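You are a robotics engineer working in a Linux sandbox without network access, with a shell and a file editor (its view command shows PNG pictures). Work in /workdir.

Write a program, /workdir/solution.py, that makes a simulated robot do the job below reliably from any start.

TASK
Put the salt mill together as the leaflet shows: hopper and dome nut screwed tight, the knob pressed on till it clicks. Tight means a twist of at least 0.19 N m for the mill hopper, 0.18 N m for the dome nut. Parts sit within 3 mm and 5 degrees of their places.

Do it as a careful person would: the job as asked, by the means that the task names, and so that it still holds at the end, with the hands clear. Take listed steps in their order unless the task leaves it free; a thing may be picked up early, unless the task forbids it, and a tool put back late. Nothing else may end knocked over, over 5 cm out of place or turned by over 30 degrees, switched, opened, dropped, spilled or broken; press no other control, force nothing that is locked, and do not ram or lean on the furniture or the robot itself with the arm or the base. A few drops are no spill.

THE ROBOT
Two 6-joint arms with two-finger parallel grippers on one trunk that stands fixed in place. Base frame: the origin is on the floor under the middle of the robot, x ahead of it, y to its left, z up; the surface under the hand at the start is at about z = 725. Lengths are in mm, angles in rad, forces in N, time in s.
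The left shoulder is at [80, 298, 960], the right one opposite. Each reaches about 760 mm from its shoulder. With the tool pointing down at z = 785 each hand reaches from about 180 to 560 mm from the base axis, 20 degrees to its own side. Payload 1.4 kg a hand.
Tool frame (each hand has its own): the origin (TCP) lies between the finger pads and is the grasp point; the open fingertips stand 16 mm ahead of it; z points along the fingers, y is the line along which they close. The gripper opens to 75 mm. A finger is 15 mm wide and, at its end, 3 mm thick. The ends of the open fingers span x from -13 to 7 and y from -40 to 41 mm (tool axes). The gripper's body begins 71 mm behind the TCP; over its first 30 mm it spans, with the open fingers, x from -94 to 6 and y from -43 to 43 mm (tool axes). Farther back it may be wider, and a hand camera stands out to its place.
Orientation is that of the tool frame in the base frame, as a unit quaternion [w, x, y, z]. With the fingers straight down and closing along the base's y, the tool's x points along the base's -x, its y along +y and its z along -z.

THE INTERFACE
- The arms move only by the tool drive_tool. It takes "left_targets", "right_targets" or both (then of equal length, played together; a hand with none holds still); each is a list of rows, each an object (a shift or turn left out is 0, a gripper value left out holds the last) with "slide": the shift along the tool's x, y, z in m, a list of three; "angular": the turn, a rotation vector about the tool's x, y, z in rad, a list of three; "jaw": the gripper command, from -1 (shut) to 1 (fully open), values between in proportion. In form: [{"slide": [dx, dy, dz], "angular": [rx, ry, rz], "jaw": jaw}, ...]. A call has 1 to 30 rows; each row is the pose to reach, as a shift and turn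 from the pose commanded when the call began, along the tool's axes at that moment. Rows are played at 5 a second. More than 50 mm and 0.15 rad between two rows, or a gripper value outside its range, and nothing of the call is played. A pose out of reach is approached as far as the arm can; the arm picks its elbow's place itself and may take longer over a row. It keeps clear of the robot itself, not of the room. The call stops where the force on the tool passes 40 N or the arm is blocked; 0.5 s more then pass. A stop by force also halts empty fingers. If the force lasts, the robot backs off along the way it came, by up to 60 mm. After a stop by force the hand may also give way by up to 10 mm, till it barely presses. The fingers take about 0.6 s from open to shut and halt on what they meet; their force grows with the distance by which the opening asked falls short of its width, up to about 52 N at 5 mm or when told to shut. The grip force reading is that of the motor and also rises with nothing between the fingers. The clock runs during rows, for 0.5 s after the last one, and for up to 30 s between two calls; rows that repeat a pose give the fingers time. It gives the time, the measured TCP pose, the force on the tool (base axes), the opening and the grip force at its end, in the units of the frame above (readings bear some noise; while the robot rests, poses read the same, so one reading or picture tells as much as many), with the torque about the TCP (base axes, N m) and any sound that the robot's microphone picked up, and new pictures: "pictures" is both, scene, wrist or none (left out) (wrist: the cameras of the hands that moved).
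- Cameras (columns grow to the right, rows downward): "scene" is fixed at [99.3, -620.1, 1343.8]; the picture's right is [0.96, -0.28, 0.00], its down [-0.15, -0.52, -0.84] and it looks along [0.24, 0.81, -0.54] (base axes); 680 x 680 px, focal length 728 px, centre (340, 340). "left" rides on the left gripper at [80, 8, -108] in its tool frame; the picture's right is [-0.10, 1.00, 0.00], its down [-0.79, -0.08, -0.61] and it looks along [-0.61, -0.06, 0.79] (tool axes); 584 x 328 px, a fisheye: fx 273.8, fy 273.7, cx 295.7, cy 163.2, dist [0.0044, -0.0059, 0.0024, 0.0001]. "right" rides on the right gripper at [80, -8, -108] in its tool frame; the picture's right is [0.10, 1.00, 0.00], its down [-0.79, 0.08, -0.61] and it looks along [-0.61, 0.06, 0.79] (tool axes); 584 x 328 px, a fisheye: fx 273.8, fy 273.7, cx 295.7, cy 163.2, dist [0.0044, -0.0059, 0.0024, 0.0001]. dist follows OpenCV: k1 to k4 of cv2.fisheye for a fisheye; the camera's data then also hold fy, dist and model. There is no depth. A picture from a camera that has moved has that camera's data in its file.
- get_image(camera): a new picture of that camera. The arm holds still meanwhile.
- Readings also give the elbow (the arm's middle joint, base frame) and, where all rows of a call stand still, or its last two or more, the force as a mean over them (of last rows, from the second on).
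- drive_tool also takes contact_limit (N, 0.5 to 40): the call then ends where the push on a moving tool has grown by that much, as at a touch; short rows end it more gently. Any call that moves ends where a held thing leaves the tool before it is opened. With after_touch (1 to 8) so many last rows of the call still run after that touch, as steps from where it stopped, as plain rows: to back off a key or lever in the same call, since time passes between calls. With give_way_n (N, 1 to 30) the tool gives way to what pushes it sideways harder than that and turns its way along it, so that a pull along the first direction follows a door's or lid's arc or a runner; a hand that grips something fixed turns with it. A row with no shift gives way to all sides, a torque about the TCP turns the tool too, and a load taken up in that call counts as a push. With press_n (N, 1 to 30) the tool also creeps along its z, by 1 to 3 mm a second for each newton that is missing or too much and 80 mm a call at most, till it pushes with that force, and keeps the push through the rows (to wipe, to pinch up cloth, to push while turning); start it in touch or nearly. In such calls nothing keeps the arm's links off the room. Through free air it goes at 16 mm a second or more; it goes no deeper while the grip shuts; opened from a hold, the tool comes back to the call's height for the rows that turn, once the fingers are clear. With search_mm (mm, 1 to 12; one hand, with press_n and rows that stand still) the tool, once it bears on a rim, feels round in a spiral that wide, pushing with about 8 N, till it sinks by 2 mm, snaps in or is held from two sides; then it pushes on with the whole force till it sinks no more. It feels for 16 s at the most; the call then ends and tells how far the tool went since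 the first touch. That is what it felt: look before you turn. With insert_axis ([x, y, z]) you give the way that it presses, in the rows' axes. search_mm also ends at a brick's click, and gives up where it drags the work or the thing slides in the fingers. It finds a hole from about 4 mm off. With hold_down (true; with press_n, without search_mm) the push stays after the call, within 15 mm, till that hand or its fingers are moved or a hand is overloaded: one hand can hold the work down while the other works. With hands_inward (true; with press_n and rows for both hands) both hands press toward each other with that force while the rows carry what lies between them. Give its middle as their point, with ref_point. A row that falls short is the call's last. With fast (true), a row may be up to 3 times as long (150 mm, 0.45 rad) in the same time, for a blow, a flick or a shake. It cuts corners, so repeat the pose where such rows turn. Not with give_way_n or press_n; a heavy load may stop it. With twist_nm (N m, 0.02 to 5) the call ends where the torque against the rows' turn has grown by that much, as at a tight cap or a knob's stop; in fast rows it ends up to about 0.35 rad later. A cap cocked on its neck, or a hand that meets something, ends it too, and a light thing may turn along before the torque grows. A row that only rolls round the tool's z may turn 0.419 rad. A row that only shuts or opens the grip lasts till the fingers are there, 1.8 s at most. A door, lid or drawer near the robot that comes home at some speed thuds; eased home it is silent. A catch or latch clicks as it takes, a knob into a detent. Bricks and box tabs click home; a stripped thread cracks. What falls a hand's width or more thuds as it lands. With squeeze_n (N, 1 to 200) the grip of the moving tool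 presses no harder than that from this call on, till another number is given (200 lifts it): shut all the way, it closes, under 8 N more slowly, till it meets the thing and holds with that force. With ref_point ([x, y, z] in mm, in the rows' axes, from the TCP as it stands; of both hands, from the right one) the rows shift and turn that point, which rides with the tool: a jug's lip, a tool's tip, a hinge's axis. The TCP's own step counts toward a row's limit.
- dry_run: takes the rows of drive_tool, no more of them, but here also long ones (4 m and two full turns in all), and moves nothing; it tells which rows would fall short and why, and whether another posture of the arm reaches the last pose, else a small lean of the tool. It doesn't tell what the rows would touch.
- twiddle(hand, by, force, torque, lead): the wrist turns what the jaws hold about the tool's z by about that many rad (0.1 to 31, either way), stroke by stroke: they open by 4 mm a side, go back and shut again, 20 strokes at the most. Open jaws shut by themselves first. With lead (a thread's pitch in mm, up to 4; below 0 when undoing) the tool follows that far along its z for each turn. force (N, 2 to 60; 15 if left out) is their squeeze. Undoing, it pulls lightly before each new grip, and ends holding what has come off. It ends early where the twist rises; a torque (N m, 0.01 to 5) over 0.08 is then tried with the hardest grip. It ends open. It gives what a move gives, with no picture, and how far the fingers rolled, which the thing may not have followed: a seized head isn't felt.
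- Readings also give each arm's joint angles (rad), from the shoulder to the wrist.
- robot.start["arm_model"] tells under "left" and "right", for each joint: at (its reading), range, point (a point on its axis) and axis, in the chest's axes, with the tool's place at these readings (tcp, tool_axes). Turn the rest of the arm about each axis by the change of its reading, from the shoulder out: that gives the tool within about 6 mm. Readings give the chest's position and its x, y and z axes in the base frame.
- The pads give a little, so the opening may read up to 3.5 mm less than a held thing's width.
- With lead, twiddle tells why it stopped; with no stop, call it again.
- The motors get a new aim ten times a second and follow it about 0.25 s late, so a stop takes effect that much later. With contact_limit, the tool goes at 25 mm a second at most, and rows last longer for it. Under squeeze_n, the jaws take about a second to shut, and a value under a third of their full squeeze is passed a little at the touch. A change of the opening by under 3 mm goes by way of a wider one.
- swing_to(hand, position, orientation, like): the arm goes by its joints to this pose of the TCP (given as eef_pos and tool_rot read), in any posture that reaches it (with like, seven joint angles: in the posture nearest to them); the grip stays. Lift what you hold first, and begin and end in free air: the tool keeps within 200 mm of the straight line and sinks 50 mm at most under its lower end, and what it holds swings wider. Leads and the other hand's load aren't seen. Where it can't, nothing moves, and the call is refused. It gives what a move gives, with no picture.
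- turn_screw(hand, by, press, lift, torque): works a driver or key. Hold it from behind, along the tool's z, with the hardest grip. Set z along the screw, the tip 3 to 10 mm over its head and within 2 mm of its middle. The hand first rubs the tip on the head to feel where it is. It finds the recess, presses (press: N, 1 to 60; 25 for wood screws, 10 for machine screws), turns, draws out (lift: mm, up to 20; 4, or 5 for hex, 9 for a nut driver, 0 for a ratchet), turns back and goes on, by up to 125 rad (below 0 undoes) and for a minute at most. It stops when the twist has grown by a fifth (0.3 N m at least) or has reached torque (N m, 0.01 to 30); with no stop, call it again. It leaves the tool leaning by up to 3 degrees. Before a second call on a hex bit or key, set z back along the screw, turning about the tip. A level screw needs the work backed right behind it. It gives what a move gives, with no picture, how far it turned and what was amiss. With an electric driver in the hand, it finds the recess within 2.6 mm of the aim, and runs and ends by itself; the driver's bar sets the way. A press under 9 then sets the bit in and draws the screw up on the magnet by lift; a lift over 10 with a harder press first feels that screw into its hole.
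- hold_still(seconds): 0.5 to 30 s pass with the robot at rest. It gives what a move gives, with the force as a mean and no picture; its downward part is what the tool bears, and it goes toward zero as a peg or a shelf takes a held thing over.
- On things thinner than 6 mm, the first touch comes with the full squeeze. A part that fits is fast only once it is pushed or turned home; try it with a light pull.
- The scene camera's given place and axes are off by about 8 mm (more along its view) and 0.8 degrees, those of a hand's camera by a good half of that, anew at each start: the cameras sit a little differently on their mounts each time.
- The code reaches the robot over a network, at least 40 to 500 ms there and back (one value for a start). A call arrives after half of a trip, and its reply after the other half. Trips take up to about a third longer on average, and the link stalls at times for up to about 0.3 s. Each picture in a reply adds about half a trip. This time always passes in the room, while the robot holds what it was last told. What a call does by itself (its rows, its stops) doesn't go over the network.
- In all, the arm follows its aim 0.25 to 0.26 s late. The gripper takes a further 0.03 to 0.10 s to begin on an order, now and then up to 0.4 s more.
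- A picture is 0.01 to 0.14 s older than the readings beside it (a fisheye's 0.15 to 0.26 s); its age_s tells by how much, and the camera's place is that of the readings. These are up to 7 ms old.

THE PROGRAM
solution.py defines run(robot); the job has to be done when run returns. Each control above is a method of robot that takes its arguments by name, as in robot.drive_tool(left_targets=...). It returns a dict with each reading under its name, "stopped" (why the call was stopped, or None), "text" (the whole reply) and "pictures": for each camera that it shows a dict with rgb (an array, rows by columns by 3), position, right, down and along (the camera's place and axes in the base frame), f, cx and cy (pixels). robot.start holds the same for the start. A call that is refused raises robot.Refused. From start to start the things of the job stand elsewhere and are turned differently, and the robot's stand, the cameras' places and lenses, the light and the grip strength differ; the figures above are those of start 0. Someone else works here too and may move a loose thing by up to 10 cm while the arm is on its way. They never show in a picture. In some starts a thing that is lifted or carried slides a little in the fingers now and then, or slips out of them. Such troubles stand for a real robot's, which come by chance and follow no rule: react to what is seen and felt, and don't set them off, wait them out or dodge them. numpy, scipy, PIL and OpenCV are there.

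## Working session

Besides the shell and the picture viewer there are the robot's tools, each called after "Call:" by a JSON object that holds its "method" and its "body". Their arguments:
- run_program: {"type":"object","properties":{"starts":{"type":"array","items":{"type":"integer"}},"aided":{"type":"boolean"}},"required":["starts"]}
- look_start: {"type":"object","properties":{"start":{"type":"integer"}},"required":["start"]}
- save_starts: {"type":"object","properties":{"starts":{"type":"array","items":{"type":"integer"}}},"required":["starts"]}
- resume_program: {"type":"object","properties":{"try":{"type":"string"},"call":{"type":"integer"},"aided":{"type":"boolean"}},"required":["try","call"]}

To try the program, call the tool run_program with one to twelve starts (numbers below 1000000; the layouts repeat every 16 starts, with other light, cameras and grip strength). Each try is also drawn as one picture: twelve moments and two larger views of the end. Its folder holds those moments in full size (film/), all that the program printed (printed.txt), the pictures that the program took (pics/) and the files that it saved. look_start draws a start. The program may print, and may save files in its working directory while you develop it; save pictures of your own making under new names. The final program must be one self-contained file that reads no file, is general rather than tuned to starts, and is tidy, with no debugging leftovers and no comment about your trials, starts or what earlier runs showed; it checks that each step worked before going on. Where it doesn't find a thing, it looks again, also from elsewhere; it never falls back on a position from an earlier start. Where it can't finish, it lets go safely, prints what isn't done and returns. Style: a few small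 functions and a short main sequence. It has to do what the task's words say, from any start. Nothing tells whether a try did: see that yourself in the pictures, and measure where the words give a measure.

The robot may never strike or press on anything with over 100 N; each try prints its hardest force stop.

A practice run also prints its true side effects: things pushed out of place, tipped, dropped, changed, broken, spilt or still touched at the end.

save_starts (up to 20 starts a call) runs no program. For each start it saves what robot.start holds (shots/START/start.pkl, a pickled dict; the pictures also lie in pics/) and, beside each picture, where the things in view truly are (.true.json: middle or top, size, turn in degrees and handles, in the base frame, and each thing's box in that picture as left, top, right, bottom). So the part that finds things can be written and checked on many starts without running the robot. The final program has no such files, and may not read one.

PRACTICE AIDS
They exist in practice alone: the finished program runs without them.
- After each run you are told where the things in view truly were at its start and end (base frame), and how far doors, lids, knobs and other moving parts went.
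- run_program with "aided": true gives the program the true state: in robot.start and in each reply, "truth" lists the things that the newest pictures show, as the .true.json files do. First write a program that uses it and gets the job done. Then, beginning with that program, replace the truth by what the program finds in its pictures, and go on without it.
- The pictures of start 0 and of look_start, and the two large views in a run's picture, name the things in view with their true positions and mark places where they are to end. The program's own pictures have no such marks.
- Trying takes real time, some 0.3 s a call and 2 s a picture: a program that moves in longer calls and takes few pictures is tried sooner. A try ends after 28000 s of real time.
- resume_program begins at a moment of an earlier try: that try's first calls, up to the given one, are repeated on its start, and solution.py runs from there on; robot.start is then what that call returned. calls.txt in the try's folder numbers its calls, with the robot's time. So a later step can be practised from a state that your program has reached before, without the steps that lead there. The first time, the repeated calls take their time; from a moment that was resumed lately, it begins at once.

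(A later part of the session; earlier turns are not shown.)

View /workdir/v/a.png

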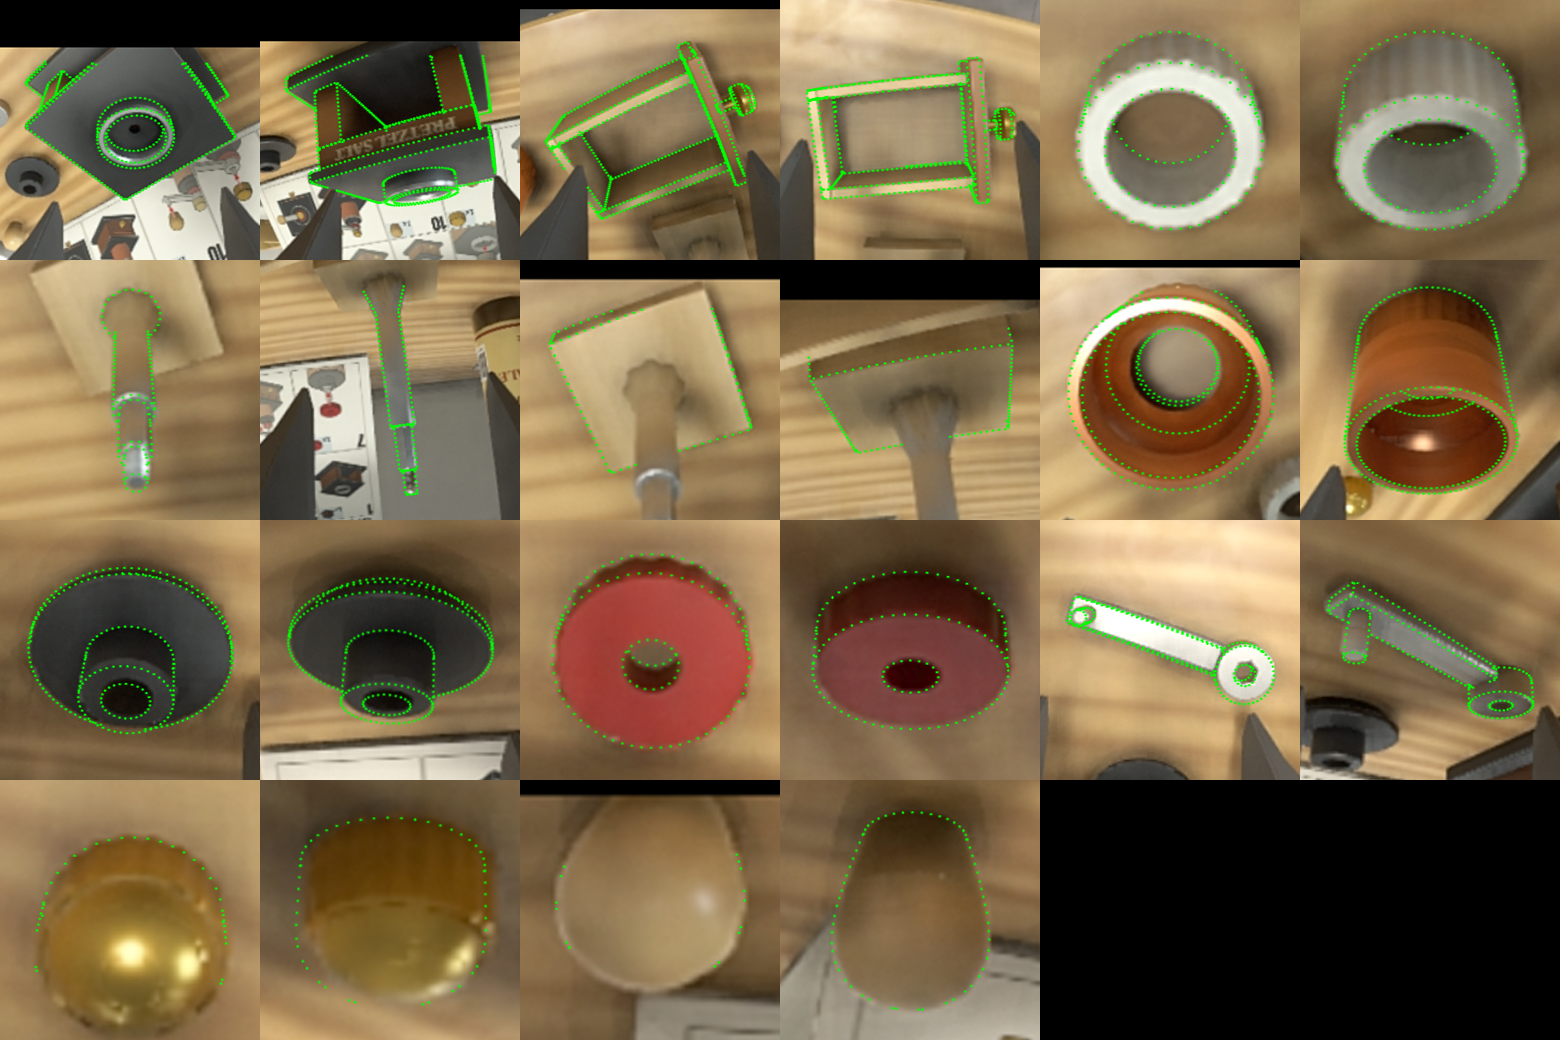

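```bash
cd /workdir; ls -la . src runs; wc -l src/* lib0.py core.py util.py; cat src/a_geometry.py
```

```text
.:
total 229784
drwxr-xr-x  8 agent agent      4096 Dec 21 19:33 .
drwxr-xr-x 22 root  root       4096 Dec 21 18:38 ..
-rw-r--r--  1 agent agent      1985 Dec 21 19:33 G0.pkl
-rw-r--r--  1 agent agent 233545130 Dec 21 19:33 cal0.pkl
-rw-r--r--  1 agent agent      3024 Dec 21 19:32 core.py
-rw-r--r--  1 agent agent      1327 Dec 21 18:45 e1.py
-rw-r--r--  1 agent agent       474 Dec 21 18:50 e2.py
-rw-r--r--  1 agent agent      1391 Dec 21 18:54 e3.py
-rw-r--r--  1 agent agent      1096 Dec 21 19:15 e4.py
-rw-r--r--  1 agent agent      1902 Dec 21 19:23 e5.py
-rw-r--r--  1 agent agent      2460 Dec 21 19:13 fit.py
-rw-r--r--  1 agent agent       569 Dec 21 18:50 kin.py
-rw-r--r--  1 agent agent      4172 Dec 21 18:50 lib0.py
drwxr-xr-x  2 agent agent      4096 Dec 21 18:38 pics
drwxr-xr-x 10 agent agent      4096 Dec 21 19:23 runs
-rw-r--r--  1 agent agent      3726 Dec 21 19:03 sfm.py
-rw-r--r--  1 agent agent    814161 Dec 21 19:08 sfm_005_start0.pkl
-rw-r--r--  1 agent agent    822857 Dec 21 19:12 sfm_005_start3.pkl
drwxr-xr-x 18 agent agent      4096 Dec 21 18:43 shots
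-rw-r--r--  1 agent agent      6074 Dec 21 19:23 solution.py
drwxr-xr-x  2 agent agent      4096 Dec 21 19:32 src
drwxr-xr-x  3 agent agent      4096 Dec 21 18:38 start0
-rw-r--r--  1 agent agent      1471 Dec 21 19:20 t1.py
-rw-r--r--  1 agent agent      1408 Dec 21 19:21 t2.py
-rw-r--r--  1 agent agent       831 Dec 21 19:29 t3.py
-rw-r--r--  1 agent agent      1036 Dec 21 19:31 t4.py
-rw-r--r--  1 agent agent      1030 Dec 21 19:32 t5.py
-rw-r--r--  1 agent agent      2857 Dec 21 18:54 util.py
drwxr-xr-x  2 agent agent      4096 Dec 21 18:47 v

runs:
total 40
drwxr-xr-x 10 agent agent 4096 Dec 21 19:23 .
drwxr-xr-x  8 agent agent 4096 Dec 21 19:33 ..
drwxr-xr-x  3 agent agent 4096 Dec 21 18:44 002_start10
drwxr-xr-x  4 agent agent 4096 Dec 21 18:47 003_start0
drwxr-xr-x  4 agent agent 4096 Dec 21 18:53 004_start0
drwxr-xr-x  4 agent agent 4096 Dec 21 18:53 004_start3
drwxr-xr-x  4 agent agent 4096 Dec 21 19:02 005_start0
drwxr-xr-x  4 agent agent 4096 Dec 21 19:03 005_start3
drwxr-xr-x  4 agent agent 4096 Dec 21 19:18 006_start0
drwxr-xr-x  4 agent agent 4096 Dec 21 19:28 007_start0

src:
total 40
drwxr-xr-x 2 agent agent  4096 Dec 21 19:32 .
drwxr-xr-x 8 agent agent  4096 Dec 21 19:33 ..
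-rw-r--r-- 1 agent agent  4425 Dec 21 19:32 a_geometry.py
-rw-r--r-- 1 agent agent 12171 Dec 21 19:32 b_camera.py
-rw-r--r-- 1 agent agent 10165 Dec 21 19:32 c_shapes.py
  134 src/a_geometry.py
  213 src/b_camera.py
  183 src/c_shapes.py
   69 lib0.py
   45 core.py
   52 util.py
  696 total
from itertools import combinations

import cv2
import numpy as np
from scipy.sparse import coo_matrix
from scipy.sparse.csgraph import connected_components
from scipy.spatial import ConvexHull
from scipy.spatial.distance import cdist
from scipy.spatial.transform import Rotation

TABLE = 725.0
UP = np.array([0.0, 0.0, 1.0])
SIGN = {"left": -1, "right": 1}


# ---------------------------------------------------------------- geometry

def rot(vector):
    return Rotation.from_rotvec(vector).as_matrix()


def rotvec(matrix):
    return Rotation.from_matrix(matrix).as_rotvec()


def turn(axis, angle):
    """Rotation about the x, y or z axis (0, 1 or 2)."""
    matrix, (i, j) = np.eye(3), ((1, 2), (2, 0), (0, 1))[axis]
    matrix[i, i] = matrix[j, j] = np.cos(angle)
    matrix[j, i], matrix[i, j] = np.sin(angle), -np.sin(angle)
    return matrix


def frame(position=(0, 0, 0), rotation=np.eye(3)):
    pose = np.eye(4)
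    pose[:3, :3], pose[:3, 3] = rotation, position
    return pose


def upright(position, yaw=0.0):
    return frame(position, turn(2, yaw))


def tool(position, yaw=0.0, pitch=0.0, roll=0.0):
    """Tool pose: fingers down, leaning forward by pitch and heading along yaw (degrees)."""
    yaw, pitch, roll = np.radians([yaw, pitch, roll])
    return frame(position, turn(2, yaw) @ turn(1, np.pi - pitch) @ turn(0, roll))


def moved(pose, shift):
    return frame(shift) @ pose


def apply(pose, points):
    return np.asarray(points, float) @ pose[:3, :3].T + pose[:3, 3]


def inverse(pose):
    return frame(-pose[:3, :3].T @ pose[:3, 3], pose[:3, :3].T)


def heading(pose):
    return np.arctan2(pose[1, 0], pose[0, 0])


def wrap(angle, period=2 * np.pi):
    return (angle + period / 2) % period - period / 2


def unit(vectors):
    return vectors / np.maximum(np.linalg.norm(vectors, axis=-1, keepdims=True), 1e-9)


def skew(vectors):
    return np.cross(np.eye(3), vectors[..., None, :])


# ---------------------------------------------------------------- the arm's kinematics

LINKS = np.array([(0, 0, 0), (20, 0, 0), (0, 0, 264), (-60, 0, 245), (0, 0, 73.9), (0, 0, 0), (44, 0, 166.4)])
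AXES = (2, 1, 1, 1, 0, 2)
LOWEST = np.array([-1.6, -1.45, 0.45, -1.47, 0.12, -1.98])
HIGHEST = np.array([1.9, 1.95, 2.9, 1.47, 3.02, 1.98])
MASSES = ((1.5, (0, 0, 130)), (1.0, (-55, 0, 125)), (0.5, (-50, 0, 55)), (0.4, (0, 0, 0)), (0.65, (5, 0, 75)))


def shoulder(side):
    return np.array([60.0, -300.0 * SIGN[side], 960.0])


def senses(side):
    return np.array([SIGN[side], 1, 1, 1, SIGN[side], SIGN[side]])


def chain(side, q):
    """Frames of the six links and of the tool."""
    angles = senses(side) * (q - [0, 0, 0, 0, np.pi / 2, 0])
    frames = [frame(shoulder(side))]
    for link, axis, angle in zip(LINKS, AXES, angles):
        frames.append(frames[-1] @ frame(link, turn(axis, angle)))
    return np.array(frames[1:] + [frames[-1] @ frame(LINKS[6])])


def jacobian(side, frames, point):
    axes = frames[range(6), :3, AXES] * senses(side)[:, None]
    return np.vstack([np.cross(axes, point - frames[:6, :3, 3]).T, axes.T])


def gravity_torque(side, frames):
    torque = np.zeros(6)
    for link, (mass, centre) in enumerate(MASSES, 1):
        torque[:link + 1] -= 0.00981 * mass * jacobian(side, frames, apply(frames[link], centre))[2, :link + 1]
    return torque


def joints_for(side, pose):
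    """Joint angles for a tool pose; beyond its reach the elbow is straight."""
    wrist = apply(pose, -LINKS[6]) - shoulder(side)
    azimuth = np.arctan2(wrist[1], wrist[0])
    local = turn(2, -azimuth) @ pose[:3, :3]
    swing, lean = -np.arcsin(np.clip(local[1, 2], -1, 1)), np.arctan2(local[0, 2], local[2, 2]) % (2 * np.pi)
    roll = heading(turn(0, -swing) @ turn(1, -lean) @ local)
    out = np.hypot(*wrist[:2]) - LINKS[1, 0] - LINKS[4, 2] * np.sin(lean)
    high = wrist[2] - LINKS[4, 2] * np.cos(lean)
    upper, fore = np.linalg.norm(LINKS[2:4], axis=1)
    bend = np.arccos(np.clip((out ** 2 + high ** 2 - upper ** 2 - fore ** 2) / (2 * upper * fore), -1, 1))
    lift = np.arctan2(out, high) - np.arctan2(fore * np.sin(bend), upper + fore * np.cos(bend))
    elbow = bend + np.arctan2(-LINKS[3, 0], LINKS[3, 2])
    return senses(side) * [azimuth, lift, elbow, lean - lift - elbow, swing, roll] + [0, 0, 0, 0, np.pi / 2, 0]


def slack(q):
    """How far the joints are from their limits (rad)."""
    return min(np.min(q - LOWEST), np.min(HIGHEST - q))
```

```bash
cd /workdir; cat src/b_camera.py; cat src/c_shapes.py
```

```text
# ---------------------------------------------------------------- hand cameras and calibration by sight

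# An arm's errors: joint offsets (rad), sag (rad per N m), camera shift (mm) and camera turn (rad).
ERROR_SPREAD = np.r_[[0.03] * 5, 0.05, 1e-6, 0.002, 0.003, 0.01, 0.01, 1e-6, [4.0] * 3, [0.006] * 3]
PLAY = np.array([0.004, 0.003, 0.003, 0.003, 0.004, 0.004])
SIFT = cv2.SIFT_create(contrastThreshold=0.012, enable_precise_upscale=True)


def camera_mount(side):
    along = unit(np.array([-0.6083, 0.0608 * SIGN[side], 0.7914]))
    right = unit(np.cross(along, -UP)) * -1
    return frame((79.6, -7.96 * SIGN[side], -107.6), np.array([right, np.cross(along, right), along]).T)


def true_joints(side, q, errors):
    return q + errors[:6] + errors[6:12] * gravity_torque(side, chain(side, q))


def finger_corners(opening, sign):
    tip = [(x, sign * (opening / 2 + y), 16) for x in (-6, 6) for y in (0, 3)]
    root = [(x, sign * (opening / 2 + y), -62) for x in (-90, 6) for y in (0, 24)]
    return np.array(tip + root, float)


class View:
    """A picture of a hand camera, with the pose from which it was taken."""

    def __init__(self, side, picture, opening):
        self.side, self.rgb, self.opening = side, picture["rgb"], opening
        self.focal = np.array([picture["f"], picture["fy"]])
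        self.centre = np.array([picture["cx"], picture["cy"]])
        self.bend = np.r_[np.array(picture["dist"])[::-1], 1.0]
        axes = Rotation.from_matrix(np.array([picture["right"], picture["down"], picture["along"]]).T).as_matrix()
        self.q = joints_for(side, frame(picture["position"], axes) @ inverse(camera_mount(side)))
        self.load = gravity_torque(side, chain(side, self.q))
        self.play = np.zeros(6)
        self.place(np.zeros(18))
        self.tones = cv2.GaussianBlur(np.sqrt(self.rgb.astype(np.float32) + 10), (0, 0), 0.6)
        self.free = self.free_of_hand()
        keys, words = SIFT.detectAndCompute(cv2.cvtColor(self.rgb, cv2.COLOR_RGB2GRAY), self.free)
        self.spots = np.array([key.pt for key in keys]).reshape(-1, 2)
        self.words = np.sqrt(words / words.sum(1, keepdims=True)) if keys else np.zeros((0, 128), np.float32)

    def place(self, errors):
        """Sets the pose of hand and camera; returns its derivative by the arm's errors."""
        frames = chain(self.side, self.q + errors[:6] + errors[6:12] * self.load + self.play)
        self.hand, mount = frames[6], camera_mount(self.side)
        self.pose = self.hand @ frame(mount[:3, 3] + errors[12:15], rot(errors[15:]) @ mount[:3, :3])
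        joints = jacobian(self.side, frames, self.pose[:3, 3])
        return np.hstack([joints, joints * self.load, np.kron(np.eye(2), self.hand[:3, :3])])

    def pixels(self, points):
        local = (points - self.pose[:3, 3]) @ self.pose[:3, :3]
        off = np.maximum(np.hypot(local[..., 0], local[..., 1]), 1e-9)
        angle = np.arctan2(off, local[..., 2])
        return local[..., :2] * (angle * np.polyval(self.bend, angle ** 2) / off)[..., None] * self.focal + self.centre

    def slopes(self, points):
        """Derivative of the pixels by the points."""
        return np.stack([self.pixels(points + 0.01 * step) - self.pixels(points) for step in np.eye(3)], -1) * 100

    def rays(self, pixels):
        flat = (pixels - self.centre) / self.focal
        angle = bent = np.linalg.norm(flat, axis=-1, keepdims=True)
        for _ in range(3):
            angle = bent / np.polyval(self.bend, angle ** 2)
        return np.concatenate([unit(flat) * np.sin(angle), np.cos(angle)], -1) @ self.pose[:3, :3].T

    def cover(self, points, margin=0):
        """Mask of the convex hull of points."""
        mask = np.zeros(self.rgb.shape[:2], np.uint8)
        cv2.fillConvexPoly(mask, cv2.convexHull(np.round(self.pixels(points)).astype(np.int32)), 1)
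        return cv2.dilate(mask, np.ones((2 * margin + 1,) * 2, np.uint8))

    def free_of_hand(self, margin=12):
        rows, columns = np.indices(self.rgb.shape[:2])
        free = (np.hypot(columns - self.centre[0], rows - self.centre[1]) < 285).astype(np.uint8)
        body = [(x, y, -60) for x in (-90, 6) for y in np.linspace(-50, 50, 5)] + [(10, y, -100) for y in (-50, 50)]
        for corners in (finger_corners(self.opening, 1), finger_corners(self.opening, -1), body):
            free &= 1 - self.cover(apply(self.hand, corners), margin)
        return free


def alike(words, others, allowed=None):
    """Index pairs of features that clearly match each other."""
    distance = np.sqrt(np.maximum(2 - 2 * words @ others.T, 0))
    if min(distance.shape) < 2:
        return np.zeros(0, int), np.zeros(0, int)
    if allowed is not None:
        distance[~allowed] = 0.7
    best, (first, second) = distance.argmin(1), np.partition(distance, 1, 1)[:, :2].T
    good = np.nonzero((first < 0.75 * second) & (distance.argmin(0)[best] == np.arange(len(best))))[0]
    return good, best[good]


def tracks_in(views):
    """Features seen in three views or more, as rows of (track, view, feature)."""
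    starts = np.cumsum([0] + [len(view.spots) for view in views])
    links = []
    for i, j in combinations(range(len(views)), 2):
        a, b = alike(views[i].words, views[j].words)
        if len(a) >= 16:
            rays = [view.rays(view.spots[k]) @ view.pose[:3, :3] for view, k in ((views[i], a), (views[j], b))]
            _, fits = cv2.findEssentialMat(*[r[:, :2] / r[:, 2:] for r in rays], np.eye(3), cv2.RANSAC, 0.99, 0.004)
            if fits is not None and fits.sum() >= 14:
                links.append(np.c_[starts[i] + a, starts[j] + b][fits.ravel() > 0])
    links = np.vstack(links)
    _, track = connected_components(coo_matrix((np.ones(len(links)), links.T), (starts[-1],) * 2), directed=False)
    owner = np.searchsorted(starts, np.arange(starts[-1]), "right") - 1
    size = np.bincount(track)
    good = (size >= 3) & (np.bincount(np.unique(np.c_[track, owner], axis=0)[:, 0]) == size)
    keep = np.nonzero(good[track])[0]
    return np.unique(track[keep], return_inverse=True)[1], owner[keep], keep - starts[owner[keep]]


def sightings(view, points, spots, scale):
    """Robustly weighted pixel errors, with their derivatives by the points and by the camera's pose."""
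    miss = view.pixels(points) - spots
    weight = 2.5 / (1 + (miss ** 2).sum(1) / scale ** 2) ** (0.5 if scale > 1 else 1)
    by_point = view.slopes(points) * weight[:, None, None]
    by_pose = np.concatenate([-by_point, by_point @ skew(points - view.pose[:3, 3])], 2)
    return miss * weight[:, None], by_point, by_pose


class Sight:
    """Landmarks of the room, and the errors of both arms as their cameras reveal them."""

    def __init__(self, views):
        self.errors = {side: np.zeros(18) for side in SIGN}
        track, owner, feature = tracks_in(views)
        seen = [(track[owner == k], view.spots[feature[owner == k]]) for k, view in enumerate(views)]
        lines, ends = np.zeros((track.max() + 1, 3, 3)) + 1e-3 * np.eye(3), np.zeros((track.max() + 1, 3, 1))
        for view, (index, spots) in zip(views, seen):
            rays = view.rays(spots)
            across = np.eye(3) - rays[:, :, None] * rays[:, None, :]
            lines[index] += across
            ends[index] += across @ view.pose[:3, 3:]
        self.points = np.linalg.solve(lines, ends + 1e-3 * np.array([[500], [0], [TABLE]]))[..., 0]
        for step in range(30):
            spread = self.adjust(views, seen, max(0.8, 25 * 0.8 ** step), max(0.7, 8 * 0.8 ** (step - 14)) * (step > 13))
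        self.spread = {side: spread[18 * k:18 * k + 18, 18 * k:18 * k + 18] for k, side in enumerate(SIGN)}
        self.remember(views, seen, [view.words[feature[owner == k]] for k, view in enumerate(views)])

    def adjust(self, views, seen, scale, flatness):
        """One step of bundle adjustment; landmarks within about flatness of the table are drawn onto it."""
        count, size = len(views), 36 + 6 * len(views)
        poses, pull = np.zeros((6 * count, 6 * count)), np.zeros(6 * count)
        points, drag = np.zeros((len(self.points), 3, 3)) + 1e-5 * np.eye(3), np.zeros((len(self.points), 3))
        mixed, by_error = np.zeros((len(self.points), 3, 6 * count)), np.zeros((6 * count, size))
        for k, (view, (index, spots)) in enumerate(zip(views, seen)):
            own, arm = slice(6 * k, 6 * k + 6), 18 * list(SIGN).index(view.side)
            by_error[own, arm:arm + 18] = view.place(self.errors[view.side])
            by_error[own, 36 + 6 * k:42 + 6 * k] = by_error[own, arm:arm + 6]
            miss, by_point, by_pose = sightings(view, self.points[index], spots, scale)
            poses[own, own] = np.einsum("nij,nik->jk", by_pose, by_pose)
            pull[own] = np.einsum("nij,ni->j", by_pose, miss)
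            points[index] += by_point.transpose(0, 2, 1) @ by_point
            drag[index] += np.einsum("nij,ni->nj", by_point, miss)
            mixed[index, :, own] = by_point.transpose(0, 2, 1) @ by_pose
        if flatness:
            height = self.points[:, 2] - TABLE
            weight = 1 / flatness ** 2 / (1 + (height / flatness / 2) ** 2) ** 2
            points[:, 2, 2] += weight
            drag[:, 2] += weight * height
        solved = np.linalg.solve(points, np.concatenate([mixed, drag[..., None]], 2))
        reduced = np.c_[poses, pull] - mixed.reshape(-1, 6 * count).T @ solved.reshape(-1, 6 * count + 1)
        prior = np.r_[ERROR_SPREAD, ERROR_SPREAD, np.tile(PLAY, count)] ** -2
        state = np.concatenate(list(self.errors.values()) + [view.play for view in views])
        spread = np.linalg.inv(by_error.T @ reduced[:, :-1] @ by_error + np.diag(prior))
        step = -spread @ (by_error.T @ reduced[:, -1] + prior * state)
        self.points -= solved @ np.r_[by_error @ step, 1]
        self.errors = dict(zip(SIGN, (state + step)[:36].reshape(2, 18)))
        for view, play in zip(views, (state + step)[36:].reshape(-1, 6)):
            view.play = play
            view.place(self.errors[view.side])
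        return spread

    def remember(self, views, seen, words):
        """Keeps the landmarks that are well placed, each with its looks from all views."""
        kept, firmness = [], np.zeros((len(self.points), 3, 3))
        for view, (index, spots), word in zip(views, seen, words):
            good = np.linalg.norm(view.pixels(self.points[index]) - spots, axis=1) < 1.0
            slopes = view.slopes(self.points[index[good]])
            firmness[index[good]] += slopes.transpose(0, 2, 1) @ slopes
            kept.append((index[good], word[good]))
        index, word = map(np.concatenate, zip(*kept))
        firm = (np.linalg.eigvalsh(firmness)[:, 0] > 0.01) & (np.bincount(index, minlength=len(firmness)) >= 3)
        self.owner, self.words = index[firm[index]], word[firm[index]]

    def locate(self, view):
        """Finds a new view's true pose from the landmarks, and learns the arm's errors further."""
        errors, prior = self.errors[view.side], np.diag(np.r_[np.zeros(18), PLAY ** -2])
        prior[:18, :18] = np.linalg.inv(self.spread[view.side])
        view.place(errors)
        points = self.points[self.owner]
        distance = np.sqrt(np.maximum(2 - 2 * view.words @ self.words.T, 0))
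        distance[cdist(view.spots, view.pixels(points)) > 14] = 1
        good = np.nonzero(distance.min(1) < 0.5)[0]
        points, spots, change = points[distance[good].argmin(1)], view.spots[good], np.zeros(24)
        for scale in (8, 5, 3, 2, 1.2, 0.9, 0.9, 0.9):
            by_error = view.place(errors + change[:18])
            miss, _, by_pose = sightings(view, points, spots, scale)
            slopes = 0.5 * by_pose.reshape(-1, 6) @ np.c_[by_error, by_error[:, :6]]
            spread = np.linalg.inv(slopes.T @ slopes + prior)
            change -= spread @ (slopes.T @ miss.ravel() * 0.5 + prior @ change)
            view.play = change[18:]
        self.errors[view.side] = errors + change[:18]
        self.spread[view.side] = spread[:18, :18]
        view.place(self.errors[view.side])
        view.support = int((np.linalg.norm(view.pixels(points) - spots, axis=1) < 1.2).sum())
        return view


# ---------------------------------------------------------------- shapes

class Lathe:
    """A solid of revolution; its profile runs from the foot outward and up, as (radius, height)."""

    def __init__(self, profile, pose=np.eye(4)):
        self.profile, self.pose = np.array(profile, float), pose
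        self.corner = self.profile.min(0) * [0, 1] - [0, 40]
        width, height = ((self.profile.max(0) + 40 - self.corner) * 4).astype(int)
        inside = np.zeros((height, width), np.uint8)
        cv2.fillPoly(inside, [np.round((self.profile - self.corner) * 4).astype(np.int32)], 1)
        self.field = (cv2.distanceTransform(1 - inside, cv2.DIST_L2, 5) - cv2.distanceTransform(inside, cv2.DIST_L2, 5)).T / 4

    def distance(self, points):
        local = apply(inverse(self.pose), points)
        cell = (np.stack([np.hypot(local[..., 0], local[..., 1]), local[..., 2]], -1) - self.corner) * 4 + 0.5
        near = np.clip(cell, 0, np.array(self.field.shape) - 1)
        return self.field[near[..., 0].astype(int), near[..., 1].astype(int)] + np.abs(cell - near).max(-1) / 4

    def edges(self, eye, step):
        """Curves, as lists of points, that show as edges from the eye: sharp rims and the outline."""
        eye, curves = apply(inverse(self.pose), eye), []
        spokes = lambda angle, at: np.stack(np.broadcast_arrays(at[0] * np.cos(angle), at[0] * np.sin(angle), at[1]), -1)
        ends = np.roll(self.profile, -1, 0)
        ways = unit(ends - self.profile)
        for start, end, way, before in zip(self.profile, ends, ways, np.roll(ways, 1, 0)):
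            if start[0] > 0 and way @ before < 0.75:
                curves.append(spokes(np.linspace(0, 2 * np.pi, int(6.3 * start[0] / step) + 6), start))
            if way[1] > 0.1:
                at = np.linspace(start, end, int(np.linalg.norm(end - start) / step) + 2).T
                side = (at[0] + (eye[2] - at[1]) * way[0] / way[1]) / np.hypot(*eye[:2])
                if np.abs(side).max() < 1:
                    curves += [spokes(np.arctan2(eye[1], eye[0]) + sign * np.arccos(side), at) for sign in (-1, 1)]
        return [apply(self.pose, curve) for curve in curves]


class Hull:
    """A convex solid given by its corners."""

    def __init__(self, corners):
        self.corners = np.array(corners, float)
        hull = ConvexHull(self.corners)
        self.planes = np.unique(hull.equations.round(6), axis=0)
        self.lines = {tuple(sorted(np.delete(corner, k))) for face, corner in enumerate(hull.simplices) for k in range(3)
                      if hull.equations[face, :3] @ hull.equations[hull.neighbors[face, k], :3] < 0.9}

    def distance(self, points):
        return (points @ self.planes[:, :3].T + self.planes[:, 3]).max(-1)

    def edges(self, eye, step):
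        ends = [self.corners[list(line)] for line in self.lines]
        return [np.linspace(a, b, int(np.linalg.norm(b - a) / step) + 2) for a, b in ends]


def box(xs, ys, zs):
    return Hull([(x, y, z) for x in xs for y in ys for z in zs])


def ring(inner, outer, low, high, pose=np.eye(4)):
    return Lathe([(inner, low), (outer, low), (outer, high), (inner, high)], pose)


def distance_to(things, points):
    """Distance of points from the nearest of things, which are pairs of a shape and its pose."""
    nearest = np.full(np.shape(points)[:-1], 999.0)
    for shape, pose in things:
        local = apply(inverse(pose), points)
        for solid in shape:
            nearest = np.minimum(nearest, solid.distance(local))
    return nearest


def dome(radius, low, high):
    return [(radius * np.cos(a), low + (high - low) * np.sin(a)) for a in np.linspace(0, np.pi / 2, 7)[:-1]] + [(0, high)]


# Each part has its origin in the middle of its foot; the base's bay and the drawer's front face -x.
SHAPES = {
    "base": [box((-58, 58), (-58, 58), (0, 10)), box((-45, 45), (29, 45), (10, 50)), box((-45, 45), (-45, -29), (10, 50)),
             box((35, 45), (-29, 29), (10, 50)), box((-45, 45), (-45, 45), (50, 64)), box((-49, 49), (-49, 49), (64, 70)),
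             ring(18.4, 23.3, 70, 82)],
    "drawer": [box((-39, 39), (23, 28), (0, 36)), box((-39, 39), (-28, -23), (0, 36)), box((34, 39), (-23, 23), (0, 36)),
               box((-39, 34), (-23, 23), (0, 4)), box((-45, -39), (-35, 35), (0, 42)),
               Lathe([(0, 0), (2.5, 0), (2.5, 9), (8, 10), (8, 16), (5, 19), (0, 19)], frame((-45, 0, 21), turn(1, -np.pi / 2)))],
    "burr ring": [ring(12.5, 17.6, 0, 20)],
    "spindle": [Lathe([(0, 0), (2.5, 0), (2.5, 10), (11.5, 10), (6, 26), (6, 87), (4.4, 87), (4.4, 109), (2.9, 109), (2.9, 121), (0, 121)])],
    "spindle rest": [box((-30, 30), (-30, 30), (0, 16))],
    "hopper": [Lathe([(24, 0), (28.7, 0), (28.7, 55), (24.7, 55), (24.7, 18), (14, 18), (14, 13), (24, 13)])],
    "lid": [Lathe([(6.5, 0), (24.3, 0), (24.3, 5), (29, 5), (29, 8), (12.5, 8), (12.5, 24), (6.5, 24)])],
    "collar": [ring(4.8, 16.7, 0, 9)],
    "crank": [ring(4.6, 12.4, 0, 10), box((11, 77.5), (-6, 6), (0, 5)), ring(0, 3.2, 5, 20, frame((70, 0, 0)))],
    "dome nut": [Lathe([(0, 0), (12.8, 0)] + dome(12.8, 11, 20))],
    "knob": [Lathe([(0, 0), (10, 0), (12.5, 9), (14.2, 17)] + dome(14.5, 22, 34))],
}
FINGER = [(x, y, z) for z, xs, ys in ((16, (-3, 7), (0, 2)), (-55, (-70, 7), (0, 26))) for x in xs for y in ys]
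FINGERS = {sign: [Hull(np.array(FINGER) * [1, sign, 1])] for sign in (-1, 1)}
PALM = [box((-94, 7), (-70, 70), (-110, -52))]


def hand_solids(pose, opening):
    return [(PALM, pose)] + [(FINGERS[sign], pose @ frame((0, sign * opening / 2, 0))) for sign in (-1, 1)]


# ---------------------------------------------------------------- fitting shapes to pictures

SIGHT_LINE = np.r_[1.2, 2.2, np.arange(3.5, 40, 2.5), np.arange(42, 150, 5)][:, None, None]


def outline(shape, pose, view, others):
    """Points on the visible edges of a shape, with their pixels and the edges' normals there."""
    eye = view.pose[:3, 3]
    step = np.linalg.norm(eye - pose[:3, 3]) / 80
    curves = [apply(pose, curve) for solid in shape for curve in solid.edges(apply(inverse(pose), eye), step)]
    starts, ends = np.vstack([curve[:-1] for curve in curves]), np.vstack([curve[1:] for curve in curves])
    points = (starts + ends) / 2
    pixels, along = view.pixels(points), view.pixels(ends) - view.pixels(starts)
    seen = (np.abs(pixels - view.centre) < view.centre - 12).all(1) & (np.linalg.norm(pixels - view.centre, axis=1) < 275)
    seen &= np.linalg.norm(along, axis=1) > 0.8
    line = points[seen] + SIGHT_LINE * unit(eye - points[seen])
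    seen[seen] = ((distance_to([(shape, pose)] + list(others), line) > -0.6).all(0)
                  & (distance_to(hand_solids(view.hand, view.opening), line[2:]) > 0.7).all(0))
    return points[seen], pixels[seen], unit(along[seen]) @ [[0, 1], [-1, 0]]


def edge_strength(view, pixels, normals, reach):
    """How strongly the picture shows an edge at half-pixel steps along the normals, from 0 to 1."""
    offsets = np.arange(-2 * reach - 1, 2 * reach + 2)[:, None] / 2
    lines = [pixels[:, None] + offsets * normals[:, None] + side * normals[:, None, ::-1] * [1, -1] for side in (-1.2, 0, 1.2)]
    colours = sum(cv2.remap(view.tones, line.astype(np.float32), None, cv2.INTER_CUBIC) for line in lines) / 3
    change = np.linalg.norm(colours[:, 2:] - colours[:, :-2], axis=2)
    return change / (change + 0.5)


def nudged(pose, change, pivot):
    return frame(pivot + change[:3], rot(change[3:])) @ frame(-pivot) @ pose


def fit(shape, pose, views, spread, others=(), pivot=(0, 0, 0)):
    """Fits a shape's pose to the edges in views. spread is the pose's uncertainty (3 shifts, 3 turns about pivot).

    Returns the pose, and the share of the expected edges that were found, less what chance would give.
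    """
    spread, pivot, start = np.maximum(spread, 1e-5), apply(pose, pivot), pose
    change, chance = np.zeros(6), np.random.default_rng(0)
    for reach, scales in ((16, (1, 1, 0.5, 0.25, 0.1)), (8, (0.2, 0.1)), (4, ())):
        slopes, strengths = [], []
        for view in views:
            points, pixels, normals = outline(shape, pose, view, others)
            if len(points):
                across = np.einsum("ni,nij->nj", normals, view.slopes(points))
                slopes.append(np.c_[across, np.cross(points - pivot - change[:3], across)])
                strengths.append(edge_strength(view, pixels, normals, reach))
        if sum(map(len, slopes)) < 12:
            return start, 0.0
        slopes, strengths = np.vstack(slopes), np.vstack(strengths)
        step = np.zeros(6)
        for scale in scales:
            tries = step + np.r_[np.zeros((1, 6)), chance.normal(size=(1200, 6))] * spread * scale
            cells = np.clip(np.round(2 * (tries @ slopes.T + reach)), 0, 4 * reach).astype(int)
            scores = strengths[np.arange(len(slopes)), cells].mean(1) - 0.004 * (((change + tries) / spread) ** 2).sum(1)
            step = tries[scores.argmax()]
        step, share = snap(slopes, strengths, step, change, spread)
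        change = change + step
        pose = nudged(start, change, pivot)
    return pose, share


def snap(slopes, strengths, step, change, spread):
    """Refines a step of the pose so that each point falls on the nearest edge."""
    before, middle, after = strengths[:, :-2], strengths[:, 1:-1], strengths[:, 2:]
    peaks = np.where((middle > before) & (middle >= after), middle, 0)
    places = np.arange(middle.shape[1]) - middle.shape[1] // 2 + (after - before) / np.maximum(4 * middle - 2 * before - 2 * after, 1e-6)
    rows = np.arange(len(slopes))
    for width in (1.4, 1.0, 0.8, 0.7, 0.7):
        misses = places / 2 - (slopes @ step)[:, None]
        pulls = peaks ** 2 * np.exp(-0.5 * (misses / width) ** 2)
        miss, weight = misses[rows, pulls.argmax(1)], pulls.max(1) * 4
        step = step + np.linalg.solve(slopes.T @ (slopes * weight[:, None]) + np.diag(spread ** -2),
                                      slopes.T @ (weight * miss) - (change + step) / spread ** 2)
    clear = peaks > 0.3
    return step, (clear & (np.abs(misses) < 0.8)).any(1).mean() - 1.6 * (clear & (np.abs(misses) > 0.8)).mean()
```

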